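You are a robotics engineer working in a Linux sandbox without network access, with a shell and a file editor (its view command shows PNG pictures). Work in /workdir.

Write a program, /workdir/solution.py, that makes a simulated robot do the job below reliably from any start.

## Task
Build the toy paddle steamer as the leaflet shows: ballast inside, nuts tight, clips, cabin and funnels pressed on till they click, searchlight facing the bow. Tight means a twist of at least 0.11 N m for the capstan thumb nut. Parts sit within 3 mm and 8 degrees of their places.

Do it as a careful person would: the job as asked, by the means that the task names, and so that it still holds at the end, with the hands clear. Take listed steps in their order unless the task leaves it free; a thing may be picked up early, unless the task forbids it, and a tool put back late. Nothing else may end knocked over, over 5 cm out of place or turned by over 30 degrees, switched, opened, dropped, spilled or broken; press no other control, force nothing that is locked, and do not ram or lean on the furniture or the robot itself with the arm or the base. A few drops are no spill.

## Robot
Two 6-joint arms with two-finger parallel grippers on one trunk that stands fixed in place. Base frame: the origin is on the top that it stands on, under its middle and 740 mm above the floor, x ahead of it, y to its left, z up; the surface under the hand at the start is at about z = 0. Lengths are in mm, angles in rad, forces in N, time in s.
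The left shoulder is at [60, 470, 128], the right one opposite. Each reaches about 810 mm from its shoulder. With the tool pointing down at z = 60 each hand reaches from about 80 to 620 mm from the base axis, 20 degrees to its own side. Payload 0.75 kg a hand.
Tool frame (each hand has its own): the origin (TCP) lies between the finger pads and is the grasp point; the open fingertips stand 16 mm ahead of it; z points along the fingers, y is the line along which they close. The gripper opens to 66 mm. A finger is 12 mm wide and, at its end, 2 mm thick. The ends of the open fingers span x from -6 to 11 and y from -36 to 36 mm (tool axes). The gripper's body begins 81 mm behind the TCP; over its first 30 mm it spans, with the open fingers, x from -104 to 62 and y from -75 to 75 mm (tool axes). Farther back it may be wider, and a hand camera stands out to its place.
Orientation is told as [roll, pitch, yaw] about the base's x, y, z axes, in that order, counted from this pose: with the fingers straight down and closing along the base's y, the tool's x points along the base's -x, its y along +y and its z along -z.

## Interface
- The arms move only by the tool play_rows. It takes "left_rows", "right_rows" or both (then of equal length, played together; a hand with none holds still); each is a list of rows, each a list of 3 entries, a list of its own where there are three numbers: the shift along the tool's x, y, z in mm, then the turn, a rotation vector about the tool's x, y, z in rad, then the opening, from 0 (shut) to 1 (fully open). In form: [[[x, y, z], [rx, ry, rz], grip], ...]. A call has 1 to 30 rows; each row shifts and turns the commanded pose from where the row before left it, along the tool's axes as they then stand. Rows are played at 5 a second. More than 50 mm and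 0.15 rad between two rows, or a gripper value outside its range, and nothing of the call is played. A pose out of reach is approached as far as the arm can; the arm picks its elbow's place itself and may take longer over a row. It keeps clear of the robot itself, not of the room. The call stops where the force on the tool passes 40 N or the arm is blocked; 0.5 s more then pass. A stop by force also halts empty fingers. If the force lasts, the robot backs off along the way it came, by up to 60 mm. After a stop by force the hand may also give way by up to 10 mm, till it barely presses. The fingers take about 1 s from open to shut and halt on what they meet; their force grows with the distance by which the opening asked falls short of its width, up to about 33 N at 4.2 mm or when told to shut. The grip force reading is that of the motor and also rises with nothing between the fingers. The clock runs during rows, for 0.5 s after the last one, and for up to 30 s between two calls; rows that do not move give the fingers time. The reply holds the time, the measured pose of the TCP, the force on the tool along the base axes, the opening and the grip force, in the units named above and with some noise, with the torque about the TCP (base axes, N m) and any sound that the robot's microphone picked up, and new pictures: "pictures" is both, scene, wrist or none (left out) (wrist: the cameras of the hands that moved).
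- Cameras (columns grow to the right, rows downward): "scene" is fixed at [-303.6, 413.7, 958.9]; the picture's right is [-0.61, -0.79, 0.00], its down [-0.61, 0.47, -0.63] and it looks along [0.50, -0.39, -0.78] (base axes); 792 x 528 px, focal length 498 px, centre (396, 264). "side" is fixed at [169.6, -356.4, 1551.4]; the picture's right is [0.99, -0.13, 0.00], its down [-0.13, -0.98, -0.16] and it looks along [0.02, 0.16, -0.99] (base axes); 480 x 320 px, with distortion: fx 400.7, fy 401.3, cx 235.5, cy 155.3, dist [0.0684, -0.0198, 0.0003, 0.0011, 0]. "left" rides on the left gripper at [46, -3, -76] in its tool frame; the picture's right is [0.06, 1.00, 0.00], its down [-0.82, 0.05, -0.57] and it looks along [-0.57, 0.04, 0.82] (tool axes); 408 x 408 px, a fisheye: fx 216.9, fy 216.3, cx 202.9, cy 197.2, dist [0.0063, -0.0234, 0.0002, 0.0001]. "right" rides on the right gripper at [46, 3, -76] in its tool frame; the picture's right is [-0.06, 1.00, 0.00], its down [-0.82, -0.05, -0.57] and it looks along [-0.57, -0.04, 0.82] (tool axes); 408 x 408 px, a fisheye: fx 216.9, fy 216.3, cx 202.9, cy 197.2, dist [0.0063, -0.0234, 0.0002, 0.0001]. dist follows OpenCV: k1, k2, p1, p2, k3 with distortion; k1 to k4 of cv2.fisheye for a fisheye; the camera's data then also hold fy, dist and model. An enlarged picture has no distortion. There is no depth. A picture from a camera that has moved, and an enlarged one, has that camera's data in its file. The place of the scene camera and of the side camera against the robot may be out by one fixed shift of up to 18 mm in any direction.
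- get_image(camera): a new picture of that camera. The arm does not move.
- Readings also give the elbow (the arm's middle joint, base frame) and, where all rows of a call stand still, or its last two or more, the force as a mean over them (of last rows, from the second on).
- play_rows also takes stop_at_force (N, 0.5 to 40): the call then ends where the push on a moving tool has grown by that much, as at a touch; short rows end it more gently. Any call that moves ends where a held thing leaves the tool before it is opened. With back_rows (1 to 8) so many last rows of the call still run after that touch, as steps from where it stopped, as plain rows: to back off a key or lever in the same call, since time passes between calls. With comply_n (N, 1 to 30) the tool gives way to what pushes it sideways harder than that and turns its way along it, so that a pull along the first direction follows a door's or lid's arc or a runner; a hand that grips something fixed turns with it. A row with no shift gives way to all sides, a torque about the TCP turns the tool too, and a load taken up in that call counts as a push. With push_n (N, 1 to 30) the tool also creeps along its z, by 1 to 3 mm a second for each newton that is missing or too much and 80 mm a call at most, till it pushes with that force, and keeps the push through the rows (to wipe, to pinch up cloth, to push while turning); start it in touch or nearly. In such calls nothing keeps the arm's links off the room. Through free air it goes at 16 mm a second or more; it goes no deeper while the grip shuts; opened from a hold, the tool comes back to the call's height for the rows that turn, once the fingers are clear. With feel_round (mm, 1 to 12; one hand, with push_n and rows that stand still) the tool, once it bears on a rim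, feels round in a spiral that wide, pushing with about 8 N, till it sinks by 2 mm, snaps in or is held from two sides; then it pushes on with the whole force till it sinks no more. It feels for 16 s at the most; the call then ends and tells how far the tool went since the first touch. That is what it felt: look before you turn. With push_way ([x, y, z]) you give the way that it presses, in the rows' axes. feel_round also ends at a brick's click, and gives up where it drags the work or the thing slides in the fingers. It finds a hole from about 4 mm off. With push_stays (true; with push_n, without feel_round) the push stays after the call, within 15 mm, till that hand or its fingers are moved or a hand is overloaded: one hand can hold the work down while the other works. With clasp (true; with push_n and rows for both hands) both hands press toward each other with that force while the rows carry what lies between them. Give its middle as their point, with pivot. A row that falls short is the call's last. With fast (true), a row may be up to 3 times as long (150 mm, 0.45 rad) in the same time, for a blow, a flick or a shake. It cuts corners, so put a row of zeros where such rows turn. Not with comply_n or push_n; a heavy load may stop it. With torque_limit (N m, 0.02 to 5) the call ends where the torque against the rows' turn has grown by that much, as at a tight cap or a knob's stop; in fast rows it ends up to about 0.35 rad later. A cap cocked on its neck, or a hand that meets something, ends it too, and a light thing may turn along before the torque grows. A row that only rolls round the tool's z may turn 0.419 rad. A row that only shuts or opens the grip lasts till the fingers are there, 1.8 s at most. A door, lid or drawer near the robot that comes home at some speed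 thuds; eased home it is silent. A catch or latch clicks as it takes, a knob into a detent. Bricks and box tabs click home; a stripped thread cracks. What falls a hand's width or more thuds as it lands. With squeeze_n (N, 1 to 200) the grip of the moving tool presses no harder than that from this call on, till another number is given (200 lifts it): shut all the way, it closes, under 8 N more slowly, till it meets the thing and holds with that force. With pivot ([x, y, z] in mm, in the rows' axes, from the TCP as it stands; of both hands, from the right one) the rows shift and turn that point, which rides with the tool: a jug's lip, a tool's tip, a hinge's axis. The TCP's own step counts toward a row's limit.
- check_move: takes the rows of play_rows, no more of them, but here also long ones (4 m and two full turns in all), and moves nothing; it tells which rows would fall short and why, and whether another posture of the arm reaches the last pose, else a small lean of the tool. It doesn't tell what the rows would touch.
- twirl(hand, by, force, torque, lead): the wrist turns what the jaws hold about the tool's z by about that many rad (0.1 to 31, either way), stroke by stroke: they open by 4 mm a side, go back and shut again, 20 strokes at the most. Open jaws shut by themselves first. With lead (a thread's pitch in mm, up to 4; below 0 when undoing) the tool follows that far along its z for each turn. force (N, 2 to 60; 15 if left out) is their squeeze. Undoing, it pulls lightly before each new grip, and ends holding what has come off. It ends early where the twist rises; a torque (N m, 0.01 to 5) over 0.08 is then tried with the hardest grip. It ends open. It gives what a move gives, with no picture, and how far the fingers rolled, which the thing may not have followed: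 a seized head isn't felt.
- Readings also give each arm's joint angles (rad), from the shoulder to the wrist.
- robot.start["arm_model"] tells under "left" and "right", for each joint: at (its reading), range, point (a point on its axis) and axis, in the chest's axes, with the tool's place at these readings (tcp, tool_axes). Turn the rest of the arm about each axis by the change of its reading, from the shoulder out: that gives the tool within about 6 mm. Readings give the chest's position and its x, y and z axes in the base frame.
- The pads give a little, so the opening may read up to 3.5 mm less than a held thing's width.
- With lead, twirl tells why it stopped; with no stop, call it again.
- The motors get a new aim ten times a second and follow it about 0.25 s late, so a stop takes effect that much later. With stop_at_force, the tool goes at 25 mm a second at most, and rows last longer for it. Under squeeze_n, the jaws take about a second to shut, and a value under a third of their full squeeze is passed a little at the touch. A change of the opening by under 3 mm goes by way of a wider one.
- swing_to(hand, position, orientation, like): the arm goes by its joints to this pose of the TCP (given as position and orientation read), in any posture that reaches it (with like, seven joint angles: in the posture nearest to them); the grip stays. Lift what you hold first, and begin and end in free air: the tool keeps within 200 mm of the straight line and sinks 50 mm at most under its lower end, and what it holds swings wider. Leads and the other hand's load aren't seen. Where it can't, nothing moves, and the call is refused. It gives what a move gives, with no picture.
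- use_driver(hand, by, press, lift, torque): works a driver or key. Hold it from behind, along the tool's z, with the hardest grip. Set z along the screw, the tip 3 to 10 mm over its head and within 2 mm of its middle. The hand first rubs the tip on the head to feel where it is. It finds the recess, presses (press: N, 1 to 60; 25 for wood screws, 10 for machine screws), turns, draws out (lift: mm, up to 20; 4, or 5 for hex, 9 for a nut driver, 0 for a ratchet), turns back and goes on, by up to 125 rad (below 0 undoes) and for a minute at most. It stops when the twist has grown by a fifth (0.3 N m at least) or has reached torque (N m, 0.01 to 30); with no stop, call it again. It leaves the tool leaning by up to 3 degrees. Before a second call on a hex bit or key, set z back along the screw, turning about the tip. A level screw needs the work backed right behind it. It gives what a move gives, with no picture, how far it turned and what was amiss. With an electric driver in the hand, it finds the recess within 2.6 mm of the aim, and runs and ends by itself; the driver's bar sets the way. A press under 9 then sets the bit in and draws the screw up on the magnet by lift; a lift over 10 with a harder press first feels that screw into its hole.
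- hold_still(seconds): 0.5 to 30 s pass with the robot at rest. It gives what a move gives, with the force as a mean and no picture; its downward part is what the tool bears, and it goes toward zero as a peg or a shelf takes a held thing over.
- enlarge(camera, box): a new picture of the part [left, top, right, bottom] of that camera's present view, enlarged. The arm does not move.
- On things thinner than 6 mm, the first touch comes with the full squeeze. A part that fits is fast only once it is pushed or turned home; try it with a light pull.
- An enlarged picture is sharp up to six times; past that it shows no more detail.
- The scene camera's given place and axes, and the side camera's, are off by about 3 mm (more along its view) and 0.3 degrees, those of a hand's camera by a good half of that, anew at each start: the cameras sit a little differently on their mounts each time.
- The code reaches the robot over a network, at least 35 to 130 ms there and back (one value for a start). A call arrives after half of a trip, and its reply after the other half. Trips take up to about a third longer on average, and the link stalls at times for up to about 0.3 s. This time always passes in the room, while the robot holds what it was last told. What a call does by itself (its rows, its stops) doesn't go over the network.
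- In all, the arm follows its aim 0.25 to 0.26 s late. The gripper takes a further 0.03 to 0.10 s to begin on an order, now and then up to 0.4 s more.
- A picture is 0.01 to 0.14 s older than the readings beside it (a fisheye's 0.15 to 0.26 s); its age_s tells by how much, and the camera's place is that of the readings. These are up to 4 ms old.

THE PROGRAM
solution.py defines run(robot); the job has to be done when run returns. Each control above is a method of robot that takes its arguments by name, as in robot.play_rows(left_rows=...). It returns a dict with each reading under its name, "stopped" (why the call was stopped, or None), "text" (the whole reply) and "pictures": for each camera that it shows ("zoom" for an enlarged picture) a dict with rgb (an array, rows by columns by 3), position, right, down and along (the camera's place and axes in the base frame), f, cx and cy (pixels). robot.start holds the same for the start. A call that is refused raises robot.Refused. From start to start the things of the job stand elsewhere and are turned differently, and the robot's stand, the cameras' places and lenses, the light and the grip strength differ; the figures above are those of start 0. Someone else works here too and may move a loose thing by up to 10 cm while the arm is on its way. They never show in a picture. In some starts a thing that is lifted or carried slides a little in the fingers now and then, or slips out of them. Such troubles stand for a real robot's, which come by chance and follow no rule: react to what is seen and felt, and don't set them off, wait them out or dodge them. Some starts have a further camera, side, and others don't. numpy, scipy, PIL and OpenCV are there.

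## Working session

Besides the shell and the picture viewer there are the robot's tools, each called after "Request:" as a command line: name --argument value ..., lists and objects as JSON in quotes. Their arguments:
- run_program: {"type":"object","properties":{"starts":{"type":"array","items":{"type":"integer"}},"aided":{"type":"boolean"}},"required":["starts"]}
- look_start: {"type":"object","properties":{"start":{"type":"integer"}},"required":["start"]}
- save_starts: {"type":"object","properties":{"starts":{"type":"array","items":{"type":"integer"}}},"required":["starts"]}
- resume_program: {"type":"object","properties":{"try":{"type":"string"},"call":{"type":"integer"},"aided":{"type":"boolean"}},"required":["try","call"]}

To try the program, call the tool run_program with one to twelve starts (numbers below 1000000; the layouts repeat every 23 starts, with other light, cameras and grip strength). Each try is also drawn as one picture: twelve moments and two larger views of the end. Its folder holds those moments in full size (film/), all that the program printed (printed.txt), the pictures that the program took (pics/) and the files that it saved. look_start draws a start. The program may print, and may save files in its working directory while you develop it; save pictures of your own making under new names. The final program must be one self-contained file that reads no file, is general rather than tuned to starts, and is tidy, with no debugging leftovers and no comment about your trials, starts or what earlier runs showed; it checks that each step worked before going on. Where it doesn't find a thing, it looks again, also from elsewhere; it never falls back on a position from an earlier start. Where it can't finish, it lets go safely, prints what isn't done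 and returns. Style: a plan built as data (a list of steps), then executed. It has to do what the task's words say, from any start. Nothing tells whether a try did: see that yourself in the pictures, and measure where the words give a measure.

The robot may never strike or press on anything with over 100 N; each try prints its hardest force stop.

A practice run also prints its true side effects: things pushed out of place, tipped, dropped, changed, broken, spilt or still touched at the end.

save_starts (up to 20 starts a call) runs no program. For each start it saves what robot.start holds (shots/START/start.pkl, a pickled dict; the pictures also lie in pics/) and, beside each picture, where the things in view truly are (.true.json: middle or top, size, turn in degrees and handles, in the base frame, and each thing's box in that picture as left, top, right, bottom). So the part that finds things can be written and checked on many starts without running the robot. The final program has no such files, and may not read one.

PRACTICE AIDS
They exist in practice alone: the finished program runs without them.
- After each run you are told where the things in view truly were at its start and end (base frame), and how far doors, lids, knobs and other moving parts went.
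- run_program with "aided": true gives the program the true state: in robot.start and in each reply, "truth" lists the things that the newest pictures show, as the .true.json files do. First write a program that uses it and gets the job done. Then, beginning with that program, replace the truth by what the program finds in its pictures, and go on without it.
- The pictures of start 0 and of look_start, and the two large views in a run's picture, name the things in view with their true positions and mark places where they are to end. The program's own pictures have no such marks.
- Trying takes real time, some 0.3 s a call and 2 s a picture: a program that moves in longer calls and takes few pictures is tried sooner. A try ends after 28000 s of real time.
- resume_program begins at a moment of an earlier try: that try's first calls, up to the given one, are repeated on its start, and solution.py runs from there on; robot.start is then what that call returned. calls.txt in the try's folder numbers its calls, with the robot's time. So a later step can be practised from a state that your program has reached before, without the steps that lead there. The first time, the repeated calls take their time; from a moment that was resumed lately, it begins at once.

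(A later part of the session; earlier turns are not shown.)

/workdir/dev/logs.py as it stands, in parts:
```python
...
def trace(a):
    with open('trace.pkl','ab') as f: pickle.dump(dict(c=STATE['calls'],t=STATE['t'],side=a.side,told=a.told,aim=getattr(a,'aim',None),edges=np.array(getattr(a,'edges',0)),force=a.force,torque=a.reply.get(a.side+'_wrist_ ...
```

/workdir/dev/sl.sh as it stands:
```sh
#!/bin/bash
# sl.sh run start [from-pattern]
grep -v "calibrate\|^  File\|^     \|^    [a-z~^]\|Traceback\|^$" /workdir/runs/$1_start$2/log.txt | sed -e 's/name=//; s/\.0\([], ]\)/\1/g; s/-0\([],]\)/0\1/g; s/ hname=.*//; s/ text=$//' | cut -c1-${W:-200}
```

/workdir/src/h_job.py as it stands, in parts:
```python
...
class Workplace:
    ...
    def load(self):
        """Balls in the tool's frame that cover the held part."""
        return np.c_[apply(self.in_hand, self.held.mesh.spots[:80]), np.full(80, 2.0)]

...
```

Request:
run_program --starts '[0,1,2,3,5,6]'

```text
start 0: the program ran to its end; ended at 1089 s after 728 calls; force stops 0; side effects: none; picture: runs/021_start0/film.png
truly, at the start (base frame, mm): toy boat hull middle [275.0, -75.0, 29.0], turned -90.0 degrees; ballast weight middle [410.0, 42.0, 8.0], turned 124.0 degrees; paddle wheel middle [270.0, 329.0, 33.0], turned 33.0 degrees; boat deck middle [390.0, 263.0, 15.0], turned -90.0 degrees; life ring middle [200.0, -317.0, 15.0], turned -90.0 degrees; life ring middle [200.0, -381.0, 15.0], turned -90.0 degrees; wheelhouse middle [400.0, -594.0, 14.0], turned -145.0 degrees; wheelhouse roof middle [249.0, -512.0, 15.0], turned 83.0 degrees; searchlight middle [131.0, -44.0, 16.0], turned 170.0 degrees; funnel crown middle [522.0, -451.0, 7.0], turned -162.0 degrees; funnel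 crown middle [383.0, -176.0, 7.0], turned -23.0 degrees; mast middle [340.0, -509.0, 56.0], turned -90.0 degrees; lookout basket middle [540.0, -507.0, 7.0], turned 8.0 degrees; pennant middle [279.0, -422.0, 13.0], turned 176.0 degrees; bearing clip middle [297.0, 175.0, 12.0], turned 65.0 degrees; bearing clip middle [72.0, 133.0, 8.0], turned -103.0 degrees
truly, at the end (base frame, mm): toy boat hull middle [211.0, -49.0, 29.0], turned -139.0 degrees; ballast weight middle [200.0, -59.0, 16.0], turned 42.0 degrees; paddle wheel middle [312.0, 41.0, 36.0], turned -139.0 degrees; boat deck middle [182.0, -74.0, 51.0], turned -139.0 degrees; life ring middle [287.0, -29.0, 48.0], turned -95.0 degrees; life ring middle [241.0, 24.0, 48.0], turned -73.0 degrees; wheelhouse middle [400.0, -594.0, 14.0], turned -145.0 degrees; wheelhouse roof middle [249.0, -512.0, 15.0], turned 83.0 degrees; searchlight middle [126.0, -37.0, 16.0], turned -180.0 degrees; funnel crown middle [522.0, -451.0, 7.0], turned -162.0 degrees; funnel crown middle [383.0, -176.0, 7.0], turned -23.0 degrees; mast middle [340.0, -509.0, 56.0], turned -90.0 degrees; lookout basket middle [540.0, -507.0, 7.0], turned 8.0 degrees; pennant middle [279.0, -422.0, 13.0], turned 176.0 degrees; bearing clip middle [343.0, 5.0, 40.0], turned 43.0 degrees; bearing clip middle [281.0, 76.0, 40.0], turned -136.0 degrees
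FAILED Trouble('the bow nut cannot be brought to its place') (2157, 'do')
cpu 52 mem 288

start 1: the program ran to its end; ended at 1072 s after 762 calls; force stops 0; side effects: none; picture: runs/021_start1/film.png
truly, at the start (base frame, mm): toy boat hull middle [318.0, 21.0, 29.0], turned -89.0 degrees; ballast weight middle [264.0, 302.0, 12.0], turned 160.0 degrees; paddle wheel middle [116.0, 178.0, 29.0], turned -149.0 degrees; boat deck middle [440.0, 363.0, 15.0], turned -90.0 degrees; life ring middle [250.0, -217.0, 15.0], turned -90.0 degrees; life ring middle [250.0, -281.0, 15.0], turned -90.0 degrees; wheelhouse middle [427.0, -112.0, 14.0], turned -125.0 degrees; wheelhouse roof middle [456.0, -389.0, 15.0], turned -54.0 degrees; searchlight middle [560.0, -273.0, 16.0], turned 15.0 degrees; funnel crown middle [428.0, 19.0, 7.0], turned 174.0 degrees; funnel crown middle [147.0, -117.0, 7.0], turned -54.0 degrees; mast middle [390.0, -409.0, 56.0], turned -90.0 degrees; lookout basket middle [559.0, -428.0, 7.0], turned -95.0 degrees; pennant middle [86.0, -217.0, 9.0], turned -82.0 degrees; bearing clip middle [112.0, -18.0, 8.0], turned -36.0 degrees; bearing clip middle [577.0, 306.0, 8.0], turned -71.0 degrees
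truly, at the end (base frame, mm): toy boat hull middle [406.0, 75.0, 29.0], turned -36.0 degrees; paddle wheel middle [296.0, 154.0, 36.0], turned -36.0 degrees; boat deck middle [437.0, 52.0, 51.0], turned -36.0 degrees; life ring middle [328.0, 88.0, 48.0], turned -155.0 degrees; life ring middle [369.0, 145.0, 48.0], turned 175.0 degrees; wheelhouse middle [523.0, -112.0, 14.0], turned -178.0 degrees; wheelhouse roof middle [456.0, -389.0, 15.0], turned -54.0 degrees; searchlight middle [560.0, -273.0, 16.0], turned 15.0 degrees; funnel crown middle [491.0, 97.0, 7.0], turned 160.0 degrees; funnel crown middle [147.0, -117.0, 7.0], turned -54.0 degrees; mast middle [390.0, -409.0, 56.0], turned -90.0 degrees; lookout basket middle [559.0, -428.0, 7.0], turned -95.0 degrees; pennant middle [86.0, -217.0, 9.0], turned -82.0 degrees; bearing clip middle [269.0, 117.0, 40.0], turned 144.0 degrees; bearing clip middle [324.0, 193.0, 40.0], turned -35.0 degrees; capstan thumb nut middle [454.0, 376.0, 18.0], turned -59.0 degrees
FAILED Trouble('the stern nut cannot be brought to its place') (2157, 'do')
cpu 46 mem 272

start 2: the program ran to its end; ended at 1413 s after 885 calls; force stops 1, the hardest at 47 N; side effects: boat deck is still touched; boat capstan is still touched; boat capstan does not stay where it was left; boat deck does not stay where it was left; picture: runs/021_start2/film.png
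truly, at the start (base frame, mm): toy boat hull middle [342.0, 37.0, 29.0], turned -85.0 degrees; ballast weight middle [119.0, 199.0, 8.0], turned -45.0 degrees; paddle wheel middle [324.0, 327.0, 33.0], turned -155.0 degrees; boat deck middle [440.0, 363.0, 15.0], turned -90.0 degrees; life ring middle [250.0, -217.0, 15.0], turned -90.0 degrees; life ring middle [250.0, -281.0, 15.0], turned -90.0 degrees; wheelhouse middle [484.0, -113.0, 14.0], turned 69.0 degrees; wheelhouse roof middle [596.0, -255.0, 11.0], turned -35.0 degrees; searchlight middle [394.0, -324.0, 20.0], turned 40.0 degrees; funnel crown middle [471.0, -382.0, 11.0], turned 25.0 degrees; funnel crown middle [191.0, -60.0, 7.0], turned 31.0 degrees; mast middle [390.0, -409.0, 56.0], turned -90.0 degrees; lookout basket middle [614.0, -328.0, 7.0], turned 137.0 degrees; pennant middle [359.0, -497.0, 9.0], turned -169.0 degrees; bearing clip middle [71.0, 302.0, 8.0], turned 153.0 degrees; bearing clip middle [288.0, 501.0, 10.0], turned -97.0 degrees
truly, at the end (base frame, mm): toy boat hull middle [213.0, -197.0, 44.0], turned -29.0 degrees; ballast weight middle [226.0, -205.0, 32.0], turned -29.0 degrees; paddle wheel middle [94.0, -132.0, 36.0], turned 151.0 degrees; boat deck middle [245.0, -215.0, 70.0], turned -29.0 degrees; life ring middle [133.0, -194.0, 55.0], turned 155.0 degrees; life ring middle [166.0, -132.0, 55.0], turned 161.0 degrees; wheelhouse middle [518.0, -101.0, 14.0], turned 91.0 degrees; wheelhouse roof middle [596.0, -255.0, 11.0], turned -35.0 degrees; searchlight middle [394.0, -324.0, 20.0], turned 40.0 degrees; funnel crown middle [471.0, -382.0, 11.0], turned 25.0 degrees; funnel crown middle [186.0, -72.0, 7.0], turned 37.0 degrees; mast middle [392.0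, -415.0, 56.0], turned -84.0 degrees; lookout basket middle [614.0, -328.0, 7.0], turned 137.0 degrees; pennant middle [359.0, -497.0, 9.0], turned -169.0 degrees; bearing clip middle [71.0, -173.0, 40.0], turned -27.0 degrees; bearing clip middle [117.0, -91.0, 41.0], turned -27.0 degrees
FAILED Trouble('the arm was stopped on its way') (975, 'settle')
cpu 36 mem 243

start 3: the program ran to its end; ended at 910 s after 679 calls; force stops 0; side effects: none; picture: runs/021_start3/film.png
truly, at the start (base frame, mm): toy boat hull middle [340.0, 12.0, 29.0], turned -90.0 degrees; ballast weight middle [461.0, 160.0, 8.0], turned 114.0 degrees; paddle wheel middle [303.0, 464.0, 33.0], turned -28.0 degrees; boat deck middle [424.0, 384.0, 15.0], turned -87.0 degrees; life ring middle [250.0, -217.0, 15.0], turned -90.0 degrees; life ring middle [250.0, -281.0, 15.0], turned -90.0 degrees; wheelhouse middle [434.0, -392.0, 18.0], turned 75.0 degrees; wheelhouse roof middle [659.0, -301.0, 11.0], turned -70.0 degrees; searchlight middle [76.0, -301.0, 16.0], turned -171.0 degrees; funnel crown middle [172.0, 28.0, 7.0], turned -159.0 degrees; funnel crown middle [186.0, -331.0, 7.0], turned 48.0 degrees; mast middle [390.0, -409.0, 56.0], turned -90.0 degrees; lookout basket middle [134.0, -247.0, 7.0], turned -45.0 degrees; pennant middle [493.0, -414.0, 13.0], turned 115.0 degrees; bearing clip middle [328.0, 219.0, 8.0], turned 179.0 degrees; bearing clip middle [217.0, 418.0, 12.0], turned -141.0 degrees
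truly, at the end (base frame, mm): toy boat hull middle [390.0, 68.0, 29.0], turned -26.0 degrees; paddle wheel middle [268.0, 126.0, 36.0], turned -25.0 degrees; boat deck middle [426.0, 51.0, 51.0], turned -25.0 degrees; life ring middle [313.0, 66.0, 48.0], turned -168.0 degrees; life ring middle [343.0, 129.0, 48.0], turned -178.0 degrees; wheelhouse middle [434.0, -392.0, 18.0], turned 75.0 degrees; wheelhouse roof middle [659.0, -301.0, 11.0], turned -70.0 degrees; searchlight middle [76.0, -301.0, 16.0], turned -171.0 degrees; funnel crown middle [172.0, 28.0, 7.0], turned -159.0 degrees; funnel crown middle [186.0, -331.0, 7.0], turned 48.0 degrees; mast middle [390.0, -409.0, 56.0], turned -90.0 degrees; lookout basket middle [134.0, -247.0, 7.0], turned -45.0 degrees; pennant middle [493.0, -414.0, 13.0], turned 115.0 degrees; bearing clip middle [248.0, 84.0, 40.0], turned -23.0 degrees; bearing clip middle [289.0, 169.0, 40.0], turned -24.0 degrees; capstan thumb nut middle [387.0, 378.0, 18.0], turned -133.0 degrees
FAILED Trouble('the stern nut cannot be brought to its place') (2157, 'do')
cpu 41 mem 262

start 5: the program ran to its end; ended at 2496 s after 1506 calls; force stops 0; side effects: none; picture: runs/021_start5/film.png
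truly, at the start (base frame, mm): toy boat hull middle [325.0, -25.0, 29.0], turned -90.0 degrees; ballast weight middle [337.0, 271.0, 12.0], turned -88.0 degrees; paddle wheel middle [48.0, 215.0, 29.0], turned -88.0 degrees; boat deck middle [425.0, 330.0, 15.0], turned -88.0 degrees; life ring middle [250.0, -267.0, 15.0], turned -90.0 degrees; life ring middle [250.0, -331.0, 15.0], turned -90.0 degrees; wheelhouse middle [466.0, -120.0, 14.0], turned -164.0 degrees; wheelhouse roof middle [626.0, -360.0, 11.0], turned 108.0 degrees; searchlight middle [288.0, -435.0, 20.0], turned 83.0 degrees; funnel crown middle [361.0, -528.0, 7.0], turned -90.0 degrees; funnel crown middle [462.0, -63.0, 7.0], turned -66.0 degrees; mast middle [390.0, -459.0, 56.0], turned -90.0 degrees; lookout basket middle [638.0, -267.0, 7.0], turned -85.0 degrees; pennant middle [268.0, -544.0, 9.0], turned -163.0 degrees; bearing clip middle [430.0, 81.0, 8.0], turned -21.0 degrees; bearing clip middle [189.0, 50.0, 8.0], turned 112.0 degrees
truly, at the end (base frame, mm): toy boat hull middle [333.0, 35.0, 29.0], turned -91.0 degrees; ballast weight middle [333.0, 20.0, 16.0], turned 89.0 degrees; paddle wheel middle [336.0, 170.0, 36.0], turned -91.0 degrees; boat deck middle [332.0, -5.0, 51.0], turned -91.0 degrees; life ring middle [369.0, 104.0, 48.0], turned 89.0 degrees; life ring middle [299.0, 104.0, 48.0], turned 175.0 degrees; wheelhouse middle [466.0, -120.0, 14.0], turned -164.0 degrees; wheelhouse roof middle [626.0, -360.0, 11.0], turned 108.0 degrees; searchlight middle [288.0, -435.0, 20.0], turned 83.0 degrees; funnel crown middle [361.0, -528.0, 7.0], turned -90.0 degrees; funnel crown middle [462.0, -63.0, 7.0], turned -66.0 degrees; mast middle [389.0, -459.0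, 56.0], turned -90.0 degrees; lookout basket middle [638.0, -267.0, 7.0], turned -85.0 degrees; pennant middle [268.0, -544.0, 9.0], turned -163.0 degrees; bearing clip middle [383.0, 169.0, 40.0], turned 91.0 degrees; bearing clip middle [289.0, 171.0, 40.0], turned -88.0 degrees
FAILED Trouble('the bow nut cannot be brought to its place') (2157, 'do')
cpu 106 mem 264

start 6: the program ran to its end; ended at 972 s after 694 calls; force stops 0; side effects: none; picture: runs/021_start6/film.png
truly, at the start (base frame, mm): toy boat hull middle [325.0, 25.0, 29.0], turned -90.0 degrees; ballast weight middle [176.0, 140.0, 8.0], turned -60.0 degrees; paddle wheel middle [264.0, 437.0, 33.0], turned 88.0 degrees; boat deck middle [440.0, 363.0, 15.0], turned -90.0 degrees; life ring middle [250.0, -217.0, 15.0], turned -90.0 degrees; life ring middle [250.0, -281.0, 15.0], turned -90.0 degrees; wheelhouse middle [453.0, -505.0, 14.0], turned -32.0 degrees; wheelhouse roof middle [391.0, -334.0, 15.0], turned 5.0 degrees; searchlight middle [267.0, -387.0, 20.0], turned 132.0 degrees; funnel crown middle [71.0, -201.0, 7.0], turned -84.0 degrees; funnel crown middle [227.0, 8.0, 7.0], turned -119.0 degrees; mast middle [390.0, -409.0, 56.0], turned -90.0 degrees; lookout basket middle [118.0, -322.0, 7.0], turned -89.0 degrees; pennant middle [578.0, -249.0, 9.0], turned -13.0 degrees; bearing clip middle [355.0, 320.0, 12.0], turned -178.0 degrees; bearing clip middle [411.0, 188.0, 8.0], turned 53.0 degrees
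truly, at the end (base frame, mm): toy boat hull middle [364.0, 40.0, 29.0], turned -108.0 degrees; ballast weight middle [360.0, 26.0, 16.0], turned -108.0 degrees; paddle wheel middle [406.0, 168.0, 36.0], turned 72.0 degrees; boat deck middle [352.0, 2.0, 51.0], turned -108.0 degrees; life ring middle [352.0, 116.0, 48.0], turned 81.0 degrees; life ring middle [419.0, 95.0, 48.0], turned 98.0 degrees; wheelhouse middle [453.0, -505.0, 14.0], turned -32.0 degrees; wheelhouse roof middle [391.0, -334.0, 15.0], turned 5.0 degrees; searchlight middle [267.0, -387.0, 20.0], turned 132.0 degrees; funnel crown middle [71.0, -201.0, 7.0], turned -84.0 degrees; funnel crown middle [227.0, 8.0, 7.0], turned -119.0 degrees; mast middle [390.0, -409.0, 56.0], turned -90.0 degrees; lookout basket middle [118.0, -322.0, 7.0], turned -89.0 degrees; pennant middle [578.0, -249.0, 9.0], turned -13.0 degrees; bearing clip middle [451.0, 154.0, 40.0], turned -106.0 degrees; bearing clip middle [361.0, 183.0, 40.0], turned 74.0 degrees
FAILED Trouble('the stern nut cannot be brought to its place') (2157, 'do')
cpu 47 mem 272
```

```bash
cd /workdir; W=170 dev/sl.sh 021 6 | sed -n '/== step 7/,$p' | grep -v "held\|locate\|close" | head -90
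```

```text
== step 7 stern nut call 319 t 511 cpu 27
#143 t511 c319 plan nut cost=0 lean=0 yaw=330 side=left at=[228.6,355.65,3.29] relay=None
#146 t528 c329 grip nut width=22.5 miss=[-0.96,0.17,1.15,-0.01,0,0.01] shift=[-0.56,-0.95,-0.1,0,0,0]
#147 t534 c332 boat support=0.89 moved=[-0.78,0.12,-3.07,0,0.01,0]
#149 t534 c333 mouth hull support=0.89 seen=124 moved=[-0.05,-0.18,1.26,0,0.01,0.01]
#151 t539 c337 mouth hull support=0.94 seen=62 moved=[1.56,0.08,0.53,0,0,0.02]
#152 t549 c344 trim tries=5 miss=[-1.73,0.94,0,0.42,0.43,0.08] above=6.23
#153 t551 c346 dip nut miss=[0.49,-0.83,-1.47,0.39,0.66,0.02]
#154 t555 c348 dip nut miss=[0.84,-1.11,-7.75,0.8,1.16,-0.56]
#155 t558 c349 press newtons=2 left=5.87 force=[-4.15,4.85,3.16] heard=
#156 t562 c353 boat support=0.88 moved=[-1.03,0.47,0.88,-0.01,-0.01,0]
#157 t562 c354 nut nut support=0.98 moved=[0,-0.13,0.15]
#158 t574 c360 stroke twist=0.04 z=82.38 width=22.9
#159 t580 c364 boat support=0.88 moved=[-3.49,1.11,0.55,0,0.01,-0.01]
#160 t580 c365 nut nut support=0.98 moved=[-0.14,-0.12,0.09]
#161 t591 c371 stroke twist=0.02 z=80.67 width=22.6
#162 t597 c375 boat support=0.9 moved=[-1.33,0.78,-0.37,0,0,0]
#163 t597 c376 nut nut support=0.98 moved=[-0.05,-0.17,0.25]
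#164 t609 c382 stroke twist=0.04 z=78.59 width=23.1
#165 t615 c386 boat support=0.88 moved=[-0.22,-0.54,0.4,0,0,0.01]
#166 t615 c387 nut nut support=0.98 moved=[0.03,-0.28,-0.13]
#167 t623 c391 stroke twist=0.01 z=77.91 width=23.5
#168 t629 c395 boat support=0.9 moved=[-1.04,0.33,-0.32,0,0,0]
#169 t629 c396 nut nut support=0.98 moved=[0.03,-0.17,0.07]
#170 t639 c401 stroke twist=0.04 z=76.75 width=22.7
#171 t645 c405 boat support=0.91 moved=[-0.95,-0.04,0.08,0,0,0.01]
#172 t645 c406 nut nut support=0.96 moved=[0.05,-0.1,0.2]
#173 t654 c410 stroke twist=-0 z=77.06 width=22.9
#174 t660 c414 boat support=0.9 moved=[-1.53,1.02,-0.07,0,0,0.01]
#175 t660 c415 nut nut support=0.95 moved=[0.15,-0.12,0.12]
#176 t668 c419 stroke twist=0.01 z=74.55 width=22.9
#177 t674 c423 boat support=0.91 moved=[-0.7,-0.04,0.19,0,0,0.01]
#178 t674 c424 nut nut support=0.95 moved=[0.15,-0.1,0.26]
#179 t681 c428 stroke twist=0.02 z=74.55 width=16.3
#180 t686 c432 boat support=0.59 moved=[14.61,-8.56,0.17,-0.01,0.01,-0.16]
#181 t686 c433 nut nut support=0.42 moved=[-1.75,2.32,0.88]
#182 t697 c439 trouble what=Missing('the nut is not where it was')
#183 t699 c441 inspect side=left point=[340.05,93.52,0]
#184 t703 c454 plan nut cost=0 lean=0 yaw=315 side=left at=[292.16,260.71,4.29] relay=None
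#187 t715 c462 grip nut width=22.2 miss=[-0.66,0.53,-0.41,0,0,0.01] shift=[-0.11,-0.01,-0.1,0,0,0]
#188 t720 c465 boat support=0.36 moved=[20.99,-6.73,0.46,0,-0.01,-0.09]
#189 t725 c478 findboat support=0.31 moved=[5.47,-4.43,1.85,-0.02,0.03,-0.02]
#190 t725 c478 trouble what=Trouble('the boat is not in sight')
#192 t735 c484 down nut z=1.2
#193 t740 c487 plan nut cost=0 lean=0 yaw=315 side=left at=[408.16,559.2,0] relay=None
#196 t750 c495 grip nut width=22 miss=[0.24,0.87,0.15,0,0,-0.01] shift=[-0.39,-0.1,-1.27,0,0,0]
#197 t756 c498 boat support=0.36 moved=[18.21,-13.57,-7.63,0.02,-0.01,-0.12]
#198 t761 c511 findboat support=0.3 moved=[5.44,-4.54,1.45,-0.02,0.03,-0.02]
#199 t761 c511 trouble what=Trouble('the boat is not in sight')
#201 t773 c518 down nut z=1.02
#202 t777 c521 plan nut cost=0 lean=0 yaw=315 side=left at=[408.47,559.41,0] relay=None
#205 t789 c530 grip nut width=22.3 miss=[-0.26,-0.2,0.5,0,0,0.01] shift=[-0.39,-0.1,-1.07,0,0,0]
#206 t795 c533 boat support=0.35 moved=[18.06,-13.37,-8.71,0.01,-0.01,-0.1]
#207 t800 c546 findboat support=0.3 moved=[5.21,-4.3,1.72,-0.02,0.03,-0.01]
#208 t800 c546 trouble what=Trouble('the boat is not in sight')
#210 t811 c552 down nut z=1.24
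#211 t815 c555 plan nut cost=0 lean=0 yaw=315 side=left at=[408.69,558.05,0] relay=None
#214 t830 c566 grip nut width=22.6 miss=[0.2,-0.36,0.14,0.01,0,0] shift=[0.89,0.3,1.4,0,0,0]
#215 t836 c569 boat support=0.37 moved=[17.88,-12.56,0.04,0.01,-0.01,-0.11]
#216 t842 c582 findboat support=0.3 moved=[4.85,-4.22,2.02,-0.01,0.04,-0.01]
#217 t842 c582 trouble what=Trouble('the boat is not in sight')
#219 t854 c589 down nut z=1.48
#220 t858 c592 plan nut cost=0 lean=0 yaw=315 side=left at=[407.85,560.2,0] relay=None
#223 t870 c601 grip nut width=22.1 miss=[0.37,0.44,0.15,0,0,0] shift=[-0.1,-0.29,-0.05,0,0,0]
#224 t876 c604 boat support=0.37 moved=[18.16,-12.65,0.11,0.01,-0.01,-0.11]
#225 t881 c617 findboat support=0.31 moved=[5,-3.91,2.8,-0.02,0.03,-0.01]
#226 t881 c617 trouble what=Trouble('the boat is not in sight')
#228 t893 c624 down nut z=0.88
#229 t898 c627 plan nut cost=0 lean=0 yaw=315 side=left at=[408.09,558.45,0] relay=None
#232 t909 c636 grip nut width=22.5 miss=[-0.3,0.44,-0.48,0,0,0] shift=[-0.3,-0.2,-0.28,0,0,0]
#233 t916 c639 boat support=0.37 moved=[18.46,-13.78,-9.24,0,-0.01,-0.12]
#234 t921 c652 findboat support=0.31 moved=[5.17,-3.58,3,-0.01,0.03,-0.01]
#235 t921 c652 trouble what=Trouble('the boat is not in sight')
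#237 t931 c658 down nut z=1.36
#238 t935 c661 plan nut cost=0 lean=0 yaw=315 side=left at=[408.68,559.83,0] relay=None
#241 t946 c669 grip nut width=22.4 miss=[0,-0.36,-0.57,0,0,0] shift=[0.51,-0.42,-0.54,0,0,0]
#242 t952 c672 boat support=0.34 moved=[19.54,-8.3,0.96,0.03,-0.01,-0.09]
#243 t957 c685 findboat support=0.29 moved=[5.11,-4.06,2.73,-0.01,0.03,-0.01]
#244 t957 c685 trouble what=Trouble('the boat is not in sight')
#246 t968 c691 down nut z=1.15
<run_path>.Trouble: the stern nut cannot be brought to its place
```

```bash
cd /workdir && for s in 0 1 2 3 5 6; do echo "--- $s"; W=150 dev/sl.sh 021 $s | grep "==\|trouble\|tight\|loose\|STOPPED" | cut -c1-120 | awk '/^==/{printf "%s:%s ",$3,$(NF-2);next}{print}' | head -14; done
```

```text
--- 0
0:164 1:211 2:252 3:297 4:337 5:389 6:449 7:498 #192 t744 c461 tight friction=0.05 twists=[0.22,0.24,0.29] z=74.78 heard=
8:756 #211 t828 c515 trouble what=Trouble('the boat is not in sight')
#220 t867 c548 trouble what=Trouble('the boat is not in sight')
#229 t906 c581 trouble what=Trouble('the boat is not in sight')
#238 t948 c616 trouble what=Trouble('the boat is not in sight')
#247 t989 c650 trouble what=Trouble('the boat is not in sight')
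#257 t1028 c683 trouble what=Trouble('the boat is not in sight')
#267 t1071 c718 trouble what=Trouble('the boat is not in sight')
--- 1
0:174 1:213 2:285 3:323 4:398 5:508 6:556 7:607    STOPPED play_rows stopped in row 14 (left hand): the held thing left the tool; the commanded pose is now the measured
#217 t793 c506 trouble what=Missing('the nut is not where it was')
#225 t828 c548 trouble what=Trouble('the boat is not in sight')
#234 t866 c582 trouble what=Trouble('the boat is not in sight')
#243 t902 c615 trouble what=Trouble('the boat is not in sight')
#252 t940 c649 trouble what=Trouble('the boat is not in sight')
#261 t977 c683 trouble what=Trouble('the boat is not in sight')
#270 t1015 c717 trouble what=Trouble('the boat is not in sight')
#279 t1055 c752 trouble what=Trouble('the boat is not in sight')
--- 2
0:159 1:207 2:262 #148 t535 c313 trouble what=Trouble('the clip does not go on')
3:597 #167 t603 c358 trouble what=Missing('the clip is not where it was')
4:652 5:780 6:864 7:906 #295 t1098 c668 tight friction=0.03 twists=[0.32,0.34,0.24] z=72.64 heard=
8:1110    STOPPED play_rows stopped in row 8 (right hand): the held thing left the tool; the commanded pose is now the measured
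#354 t1352 c827 trouble what=Missing('the nut is not where it was')
#368 t1402 c880 trouble what=Trouble('the boat is not in sight')
   STOPPED play_rows stopped in row 5 (right hand): the force on the tool passed its limit at 47 N (the readings are fro
--- 3
0:155 1:192 2:229 3:270 4:305 5:382 6:425 7:467    STOPPED play_rows stopped in row 7 (left hand): the held thing left the tool; the commanded pose is now the measured 
#184 t655 c431 trouble what=Missing('the nut is not where it was')
#198 t711 c491 trouble what=Trouble('the boat is not in sight')
#207 t744 c525 trouble what=Trouble('the boat is not in sight')
#216 t784 c563 trouble what=Trouble('the boat is not in sight')
#225 t821 c599 trouble what=Trouble('the boat is not in sight')
#234 t859 c635 trouble what=Trouble('the boat is not in sight')
#243 t894 c670 trouble what=Trouble('the boat is not in sight')
--- 5
0:154 1:189 2:264 3:313 4:369 #155 t555 c354 trouble what=Trouble('the deck cannot be brought there as it is held')
5:707 6:757 7:807 #262 t999 c640 tight friction=0.05 twists=[0.25,0.17,0.03,0.32] z=72.41 heard=
8:1009    STOPPED play_rows stopped in row 12 (right hand): the held thing left the tool; the commanded pose is now the measure
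#311 t1221 c783 trouble what=Missing('the nut is not where it was')
#393 t1591 c990 trouble what=Trouble('no nut has been found')
#434 t1773 c1094 trouble what=Trouble('no nut has been found')
#475 t1962 c1198 trouble what=Trouble('no nut has been found')
#516 t2145 c1302 trouble what=Trouble('no nut has been found')
#557 t2316 c1403 trouble what=Trouble('no nut has been found')
#598 t2496 c1506 trouble what=Trouble('no nut has been found')
--- 6
0:174 1:218 2:260 3:300 4:347 5:402 6:458 7:511    STOPPED play_rows stopped in row 8 (left hand): the held thing left the tool; the commanded pose is now the measured 
#182 t697 c439 trouble what=Missing('the nut is not where it was')
#190 t725 c478 trouble what=Trouble('the boat is not in sight')
#199 t761 c511 trouble what=Trouble('the boat is not in sight')
#208 t800 c546 trouble what=Trouble('the boat is not in sight')
#217 t842 c582 trouble what=Trouble('the boat is not in sight')
#226 t881 c617 trouble what=Trouble('the boat is not in sight')
#235 t921 c652 trouble what=Trouble('the boat is not in sight')
#244 t957 c685 trouble what=Trouble('the boat is not in sight')
```

```bash
cd /workdir && for s in 0 1 2 3 5; do echo "--- $s"; W=400 dev/sl.sh 021 $s | sed -n '/== step 7/,$p' | grep "stroke\|tight\|STOPPED\|press\|boat" | awk '/stroke/{printf "[%s %s %s] ",$5,$6,$7;next} /boat/{printf "%s ",$6;next} {print substr($0,1,130)}' | sed 's/twist=//g; s/width=/w/g; s/moved=//g; s/,-\?0\(\.0[0-9]\)\?,-\?0\(\.0[0-9]\)\?,/;/g' | head -6 | cut -c1-900; done; python3 dev/lg.py 021_start6 177 178 180 181 w=1600
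```

```text
--- 0
[0.62,-0.94,0.38;0] [-0.01,0.24,0.28;0] [0.15,-0.04,0.28;0] #165 t591 c369 press newtons=2 left=6.84 force=[6.43,12.78,7.93] heard=
[-1.16,-0.81,-0.33;0] [-0.01 z=80.99 w23.0] [-0.53,1.31,-0.3;0.01] [0.04 z=77.76 w22.8] [-0.79,-1.47,-0.38;0] [0.07 z=76.2 w23.1] [-1.27,2.26,0.74;0] [0.06 z=77.47 w23.0] [-1.07,1.52,-0.21;0.01] [0.05 z=76.46 w22.7] [-0.84,0.68;0,0] [0.04 z=77.95 w23.6] [-1.38,1.56,-0.17;0] [0.04 z=75.33 w23.3] [-0.24,0.91,0.22;0.01] [0.1 z=74.84 w23.1] [-3.88,2.62,-2.26;-0.05] #192 t744 c461 tight friction=0.05 twists=[0.22,0.24,0.29] z=74.78 heard=
[-2.2,0.89,-3.06;0.01] [17.35,9.8,-3.76;0.04] [-4.18,1.14,-2.62;0.03] [-6.73,-2.85,4.35;-0.04] boat [-2.01,0.57,-0.25;0.01] [-6.13,-3.14,3.86;-0.04] boat [-4.85,2.65,4.68;0.04] [-5.46,-1.98,7.06;-0.03] boat [-2.3,-0.18,-5.23;0.02] [-5.25,-2.99,4.18;-0.04] boat [-0.44,3.7,-3.52;0.01] [-3.87,-2.22,6.16;-0.05] boat [-1.08,-0.03,-0.75;0.01] [-6.75,-2.55,4.77;-0.04] boat [0.45,1.81,-0.24;0] [-5.55,-3.8,3.05;-0.04] boat 
--- 1
[-1.84,0.17,-1.35;-0.01] #190 t645 c414 press newtons=2 left=6.72 force=[-0.92,2.62,2.62] heard=
[1.32,1.22,0.7;0] [0.01 z=78.4 w22.7] [-0.54,1.34;0,0] [0.03 z=77.53 w22.9] [-2.3,2.8,0.1;0] [0.04 z=78.34 w23.5] [-0.28,1.73,-0.37;0] [0.05 z=77.45 w22.9] [0.9,0.86,0.16;0] [0.04 z=76.49 w23.0] [0.24,1.13,0.15;0] [-0.01 z=76.74 w23.5] [-1.05,1.4;0,0.01] [0.04 z=75.01 w23.1] [-0.8,0.86;0,0]    STOPPED play_rows stopped in row 14 (left hand): the held thing left the tool; the commanded pose is now the measured one [('le
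[-0.04 z=73.62 w12.7] [0.88,3.35,-0.85;0.05] [4.11,13.77,0.48;-0.06] [-4.27,-2.86;0.03,-0.03] boat [3.06,2.07,-3.2;0.04] [-5.15,-0.5,3.14;-0.03] boat [6.98,5.43,-0.23;-0.05] [-3.08,-4.16,-1.73;-0.03] boat [3.45,2.2,-2.98;0.05] [-3.72,-3.51,-0.84;-0.03] boat [2.98,2.1,-2.58;0.05] [-5.18,1.29,3.56;-0.02] boat [8.91,6.69,-2.5;-0.04] [-3.59,-3.39,-0.78;-0.03] boat [15.67,8.05,1.39;0.05] [-3.42,-3.92,-1.54;-0.03] boat 
--- 2
[-2.72,1.44,-2.16;-0.01] #268 t943 c575 press newtons=2 left=6.01 force=[-2.44,2.13,4.16] heard=
[-0.82,1.66,0.65;-0.01] [0.02 z=77.18 w23.3] [1.17,0.59;0,0] [0.01 z=77.92 w23.0] [0.65,0.14;0,-0.01] [0.03 z=77 w22.9] [0.71,0.22,0.32;-0.01] [0.07 z=76.97 w23.0] [-0.7,1.61,-0.59;-0.01] [0.05 z=76.57 w23.1] [0.25,0.31,0.25;-0.01] [-0 z=72.42 w22.9] [0.96,0.6;0,-0.01] [-0.01 z=73.19 w23.1] [0.9,0.71,-0.18;-0.01] [0.11 z=72.09 w23.1] [-3.74,-0.08,0.25;-0.12] #295 t1098 c668 tight friction=0.03 twists=[0.32,0.34,0.24] z=72.64 heard=
[0.07,-0.29,0.62;-0.01] [-0.44,0.33,-0.71;0] [0.11,-1.66;0,0.01] [0.54,0.21;0,0] #327 t1206 c737 press newtons=2 left=6.34 force=[2.3,2.55,4.68] heard=
[-2.92,-0.24,1.34;0.04] [0.05 z=78.79 w23.3] [-0.58,-0.1,-0.31;0] [0.09 z=77.49 w23.3] [0.3,-0.11,0.25;-0.01] [0.03 z=78.09 w22.6] [0.43,0.82,-0.31;0] [0.06 z=74.62 w22.9] [0.16,-0.2,0.39;0] [0.03 z=76.32 w23.0] [-0.13,-0.63;0,0] [0.04 z=75.19 w23.4] [0.58,-0.13,-0.15;0] [0.01 z=75.3 w22.6] [-0.49,-0.24;0,0.01]    STOPPED play_rows stopped in row 8 (right hand): the held thing left the tool; the commanded pose is now the measured one [('ri
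[-0.05 z=73.24 w10.4] [-5.82,-0.36,0.37;0.03] [0.34,14.18,1.07;0.01] [2.26,-0.77,-0.98;-0.01] boat    STOPPED play_rows stopped in row 5 (right hand): the force on the tool passed its limit at 47 N (the readings are from after th
in 
--- 3
[-0.2,0.71,-2.57;0] #157 t508 c337 press newtons=2 left=5.38 force=[3.01,-3.58,4.42] heard=
[-0.66,-0.8,0.5;0] [0.05 z=80.2 w23.0] [-1.15,-1.66,0.11;-0.02] [0.01 z=79.74 w23.3] [-1.68,0.68;0,0.01] [0.03 z=78.48 w23.2] [0.52,-0.74,0.34;0] [0.03 z=78.81 w22.8] [-2.15,-0.34,-0.32;0] [0.04 z=77.49 w23.2] [0.29,-0.77,0.29;0.01] [0.03 z=75.97 w23.2] [0.02,-0.58,-0.24;0] [0.04 z=74.99 w23.0] [-1.05,-0.47,0.11;0]    STOPPED play_rows stopped in row 7 (left hand): the held thing left the tool; the commanded pose is now the measured one [('lef
[0.02 z=74.41 w14.3] [2.51,2.89,-3.1;0.01] [-4.27,-1.64,-5.35;-0.02] [0.41,2.65,-2.32;-0.02] boat [-2.82,-1.99,-7.63;-0.01] [0.46,2.07,-3.08;-0.01] boat [-0.58,-1.49,-3.62;0.01] [-0.05,2.76,-2.18;-0.01] boat [-4.31,-0.64,0.11;-0.02] [1.97,1.44,-3.65;-0.03] boat [2.08,-1.21,-1.56;0.02] [0.47,2.13,-2.74;-0.02] boat [-1.78,11.81,-6.47;0] [0.48,2.55,-2.37;-0.01] boat 
--- 5
[-1.84,0.41,-2.47;0] #235 t854 c548 press newtons=2 left=5.33 force=[2.33,-3.24,3.96] heard=
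[-1.35,2.67,1.02;0] [0.02 z=79.49 w22.9] [-0.11,0.61;0,0] [0.02 z=78.8 w23.1] [0.05,-0.21,-0.19;-0.01] [0.06 z=77.15 w23.1] [0.18,0.45,0.46;0] [0.07 z=77.38 w22.6] [-0.98,-0.09,-0.23;0] [0.06 z=77.7 w22.8] [0.24,0.13,-0.3;-0.01] [0.05 z=76.07 w22.8] [-0.16,1.14;0,0] [0.08 z=74.51 w23.2] [-0.67,0.6;0,0] [0.05 z=70.21 w22.9] [-4.8,0.68;0,-0.09] #262 t999 c640 tight friction=0.05 twists=[0.25,0.17,0.03,0.32] z=72.41 heard=
[-0.63,-0.21,0.62;0] [0.56,0.66,-1.15;0] [-0.85,-1.95,-0.33;0] #284 t1072 c689 press newtons=2 left=6.97 force=[-1.85,-3.44,0.33] heard=
[2.95,-0.99,2.3;-0.01] [-0.02 z=81.46 w22.6] [0.26,-1.76,-0.21;0.01] [0.04 z=78.98 w22.7] [0.28,-1.06,0.24;0] [0.05 z=78.78 w23.1] [-0.51,-2.26,0.14;0.01] [-0.01 z=79.01 w23.3] [-0.41,-1.9,-0.13;0.01] [0.06 z=77.09 w22.6] [0.57,-1.95,-0.19;0] [-0.04 z=76.27 w22.6] [0.68,-1.24;0,0] [0.01 z=73.2 w22.8] [0.9;0,0,0]    STOPPED play_rows stopped in row 12 (right hand): the held thing left the tool; the commanded pose is now the measured one [('r
[0.04 z=72.85 w13.9] [15.24,-8.53,5.5;0.11] 
```

View /workdir/pics/m.png

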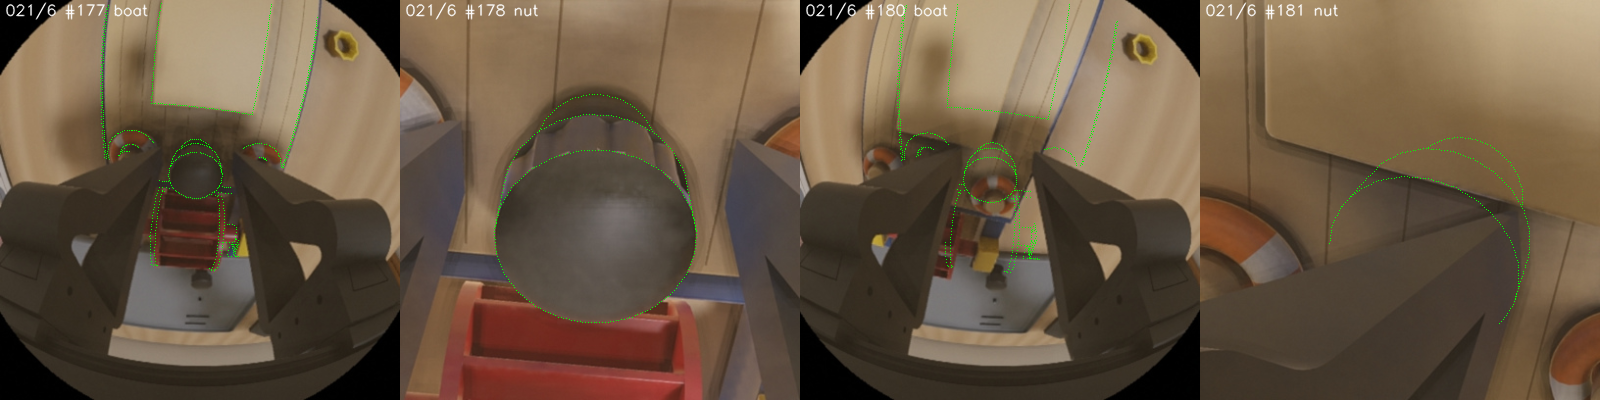

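```bash
cd /workdir && W=170 dev/sl.sh 021 0 | grep -A14 "^#186"; W=170 dev/sl.sh 021 2 | grep -A8 "^#292";  python3 dev/lg.py 021_start0 187 190 193 194 021_start2 293 296 021_start5 260 263 w=1600; python3 - <<'EOF'
import pickle,numpy as np
np.set_printoptions(precision=2,suppress=True,linewidth=200)
def tr(f):
    out=[]
    with open(f,'rb') as h:
        while True:
            try: out.append(pickle.load(h))
            except EOFError: return out
for f,a,b in (('021_start0',450,464),('021_start2',660,670),('021_start5',632,642)):
    print(f)
    for d in tr(f'/workdir/runs/{f}/trace.pkl'):
        if a<=d['c']<=b: print(d['c'],d['tool'][:3,3],'q6',round(d['told'][5],2),'lag',round((d['aim'][5]-d['told'][5])*1000),d['force'],d['torque'],d['width'],d['grasp'])
EOF
```

```text
#186 t710 c439 stroke twist=0.04 z=75.33 width=23.3
#187 t716 c443 boat support=0.83 moved=[-0.24,0.91,0.22,0,0,0.01]
#188 t716 c444 nut nut support=0.93 moved=[0.46,-0.13,-0.26]
#189 t725 c448 stroke twist=0.1 z=74.84 width=23.1
#190 t731 c452 boat support=0.27 moved=[-3.88,2.62,-2.26,0.01,0,-0.05]
#191 t731 c453 nut nut support=0.94 moved=[-0.65,-0.33,-0.22]
#192 t744 c461 tight friction=0.05 twists=[0.22,0.24,0.29] z=74.78 heard=
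#193 t750 c466 boat support=0.25 moved=[-2.2,0.89,-3.06,0.01,0,0.01]
#194 t750 c467 seat nut support=0.87 paint=0.98 across=2.55 along=-2.55 turn=[-3.42,11.03,-1.58]
#195 t756 c469 boat support=0.27 moved=[17.35,9.8,-3.76,0.01,0.01,0.04]
#196 t756 c470 seat nut support=0.9 paint=0.98 across=0.53 along=-0.68 turn=[-0.51,0.53,-0.02]
== step 8 bow nut call 470 t 756 cpu 34
#197 t756 c470 plan nut cost=9.02 lean=10 yaw=270 side=left at=[51.85,228.3,-0.46] relay=[110,20,0]
#198 t762 c471 route spare=-16.9 start=[-0.05,-0.2,1.56,-0.02,1.76,-0.04] goal=[-1.6,0.07,2.04,-0.01,1.22,0.01] side=left
#199 t768 c473 locate nut score=0.94 moved=[3.23,2.18,-0.48,-0.01,-0.01,0]
#292 t1083 c657 stroke twist=0.11 z=72.09 width=23.1
#293 t1090 c661 boat support=0.83 moved=[-3.74,-0.08,0.25,0,0,-0.12]
#294 t1090 c662 nut nut support=0.96 moved=[0.11,-0.4,0.62]
#295 t1098 c668 tight friction=0.03 twists=[0.32,0.34,0.24] z=72.64 heard=
#296 t1105 c673 boat support=0.88 moved=[0.07,-0.29,0.62,0,0.01,-0.01]
#297 t1105 c674 seat nut support=0.91 paint=0.97 across=1.17 along=-3.26 turn=[10.89,0.06,-0.99]
#298 t1110 c676 boat support=0.87 moved=[-0.44,0.33,-0.71,0.01,0.01,0]
#299 t1110 c677 seat nut support=0.93 paint=0.96 across=0.22 along=-1.59 turn=[-0.09,-0.19,-1.55]
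== step 8 bow nut call 677 t 1110 cpu 28
021_start0
450 [263.73  -3.63  74.73] q6 2.7 lag -4 [2.96 5.78 1.22] [-0.14, 0.11, 0.04] 34.6 0.0
451 [263.11  -4.32  74.94] q6 -2.69 lag -14 [-0.49 -1.68 -1.7 ] [0.17, -0.04, -0.06] 34.6 0.0
454 [263.13  -3.32  76.83] q6 -2.69 lag -5 [ 1.83  4.41 -2.13] [-0.05, -0.04, -0.03] 34.6 0.0
455 [262.55  -2.65  76.8 ] q6 -2.68 lag -2 [-0.68 -2.11  1.1 ] [-0.07, 0.06, -0.02] 34.6 0.0
456 [262.94  -2.93  76.42] q6 -2.69 lag -4 [0.35 2.11 2.11] [-0.06, -0.01, -0.02] 34.6 0.0
457 [263.13  -3.52  76.24] q6 -2.69 lag -4 [-1.94 -3.64  0.56] [0.08, -0.23, -0.04] 22.3 19.5
458 [263.02  -3.71  76.16] q6 -2.69 lag -2 [ 0.93  1.8  15.37] [0.11, 0.14, -0.04] 22.3 20.0
459 [262.61  -4.21  75.05] q6 -2.5 lag 13 [ 0.4 -2.  12.5] [0.26, 0.02, 0.28] 22.3 19.5
460 [262.51  -4.21  74.96] q6 -2.43 lag 19 [ 0.5  0.2 14.8] [0.15, -0.08, 0.29] 22.3 20.2
461 [262.41  -4.2   74.78] q6 -2.35 lag 25 [ 1.8  0.8 14. ] [0.11, -0.06, 0.34] 22.4 20.0
462 [262.48  -4.89  74.9 ] q6 -2.35 lag -7 [-0.2 -0.8 -3. ] [0.39, -0.09, -0.02] 22.4 20.1
463 [262.38  -5.08  74.8 ] q6 -2.35 lag -7 [ 1.27  3.49 -0.44] [-0.03, -0.01, -0.03] 35.3 0.0
464 [261.84  -6.55 114.27] q6 -2.35 lag -1 [-0.38 -0.89 -4.55] [0.14, -0.13, -0.02] 35.3 0.1
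021_start2
660 [341.96 129.13  72.4 ] q6 -2.69 lag -11 [ 1.38 -2.05 -0.07] [0.12, 0.14, -0.01] 34.8 0.1
663 [345.95 127.43  73.67] q6 -2.68 lag -5 [-4.46  4.59  0.25] [0.13, 0.06, -0.01] 34.8 0.0
664 [345.95 127.33  73.77] q6 -2.68 lag -7 [-5.15  5.4   0.27] [-0.14, -0.18, 0.02] 22.2 24.3
665 [345.95 127.32  73.67] q6 -2.68 lag -7 [-0.95  1.12 13.34] [-0.18, -0.25, 0.02] 22.2 23.8
666 [346.05 127.42  73.68] q6 -2.51 lag 21 [-1.3  1.3 13.6] [0.06, -0.07, 0.34] 22.2 23.7
667 [346.05 127.45  73.45] q6 -2.43 lag 24 [-0.6  0.3 16.2] [0.16, 0.02, 0.36] 22.3 23.6
668 [346.56 127.75  72.64] q6 -2.34 lag 16 [-0.8  1.  14. ] [0.06, -0.18, 0.26] 22.4 23.9
669 [346.66 127.76  72.64] q6 -2.34 lag -12 [-1.7  1.  -3.1] [-0.16, -0.13, 0.05] 22.4 23.8
670 [346.66 127.76  72.64] q6 -2.34 lag -12 [ 0.89 -1.21  0.47] [0.17, 0.13, 0.0] 35.5 0.0
021_start5
634 [324.79  49.82  74.78] q6 -2.7 lag 11 [ 4.94 -8.51 -0.73] [0.19, 0.07, -0.01] 34.9 0.1
635 [324.69  49.92  74.98] q6 -2.7 lag 11 [ 3.76 -6.74 -0.28] [0.01, -0.14, 0.04] 22.7 23.9
636 [324.59  50.01  74.59] q6 -2.7 lag 6 [-2.33  2.98 11.72] [-0.16, -0.25, 0.06] 22.7 23.3
637 [324.49  50.21  74.09] q6 -2.52 lag 27 [-3.   3.1 12.7] [-0.22, -0.09, 0.3] 22.8 24.2
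638 [324.59  50.42  73.59] q6 -2.44 lag 25 [ 0.8 -4.5 16. ] [0.23, 0.1, 0.23] 22.5 23.5
639 [324.28  50.71  73.2 ] q6 -2.35 lag 16 [-3.   4.2  9.5] [-0.17, -0.23, 0.09] 22.5 22.8
640 [324.68  51.31  72.41] q6 -2.17 lag 32 [ 1.  -3.3 13.5] [0.04, 0.05, 0.37] 22.2 23.0
641 [324.78  51.4   72.61] q6 -2.16 lag 4 [-1.   0.4 -0.2] [-0.15, -0.26, 0.03] 22.3 22.8
642 [325.39  51.71  72.29] q6 -2.17 lag 5 [ 2.76 -5.11  0.18] [0.19, 0.16, 0.01] 35.3 0.0
```

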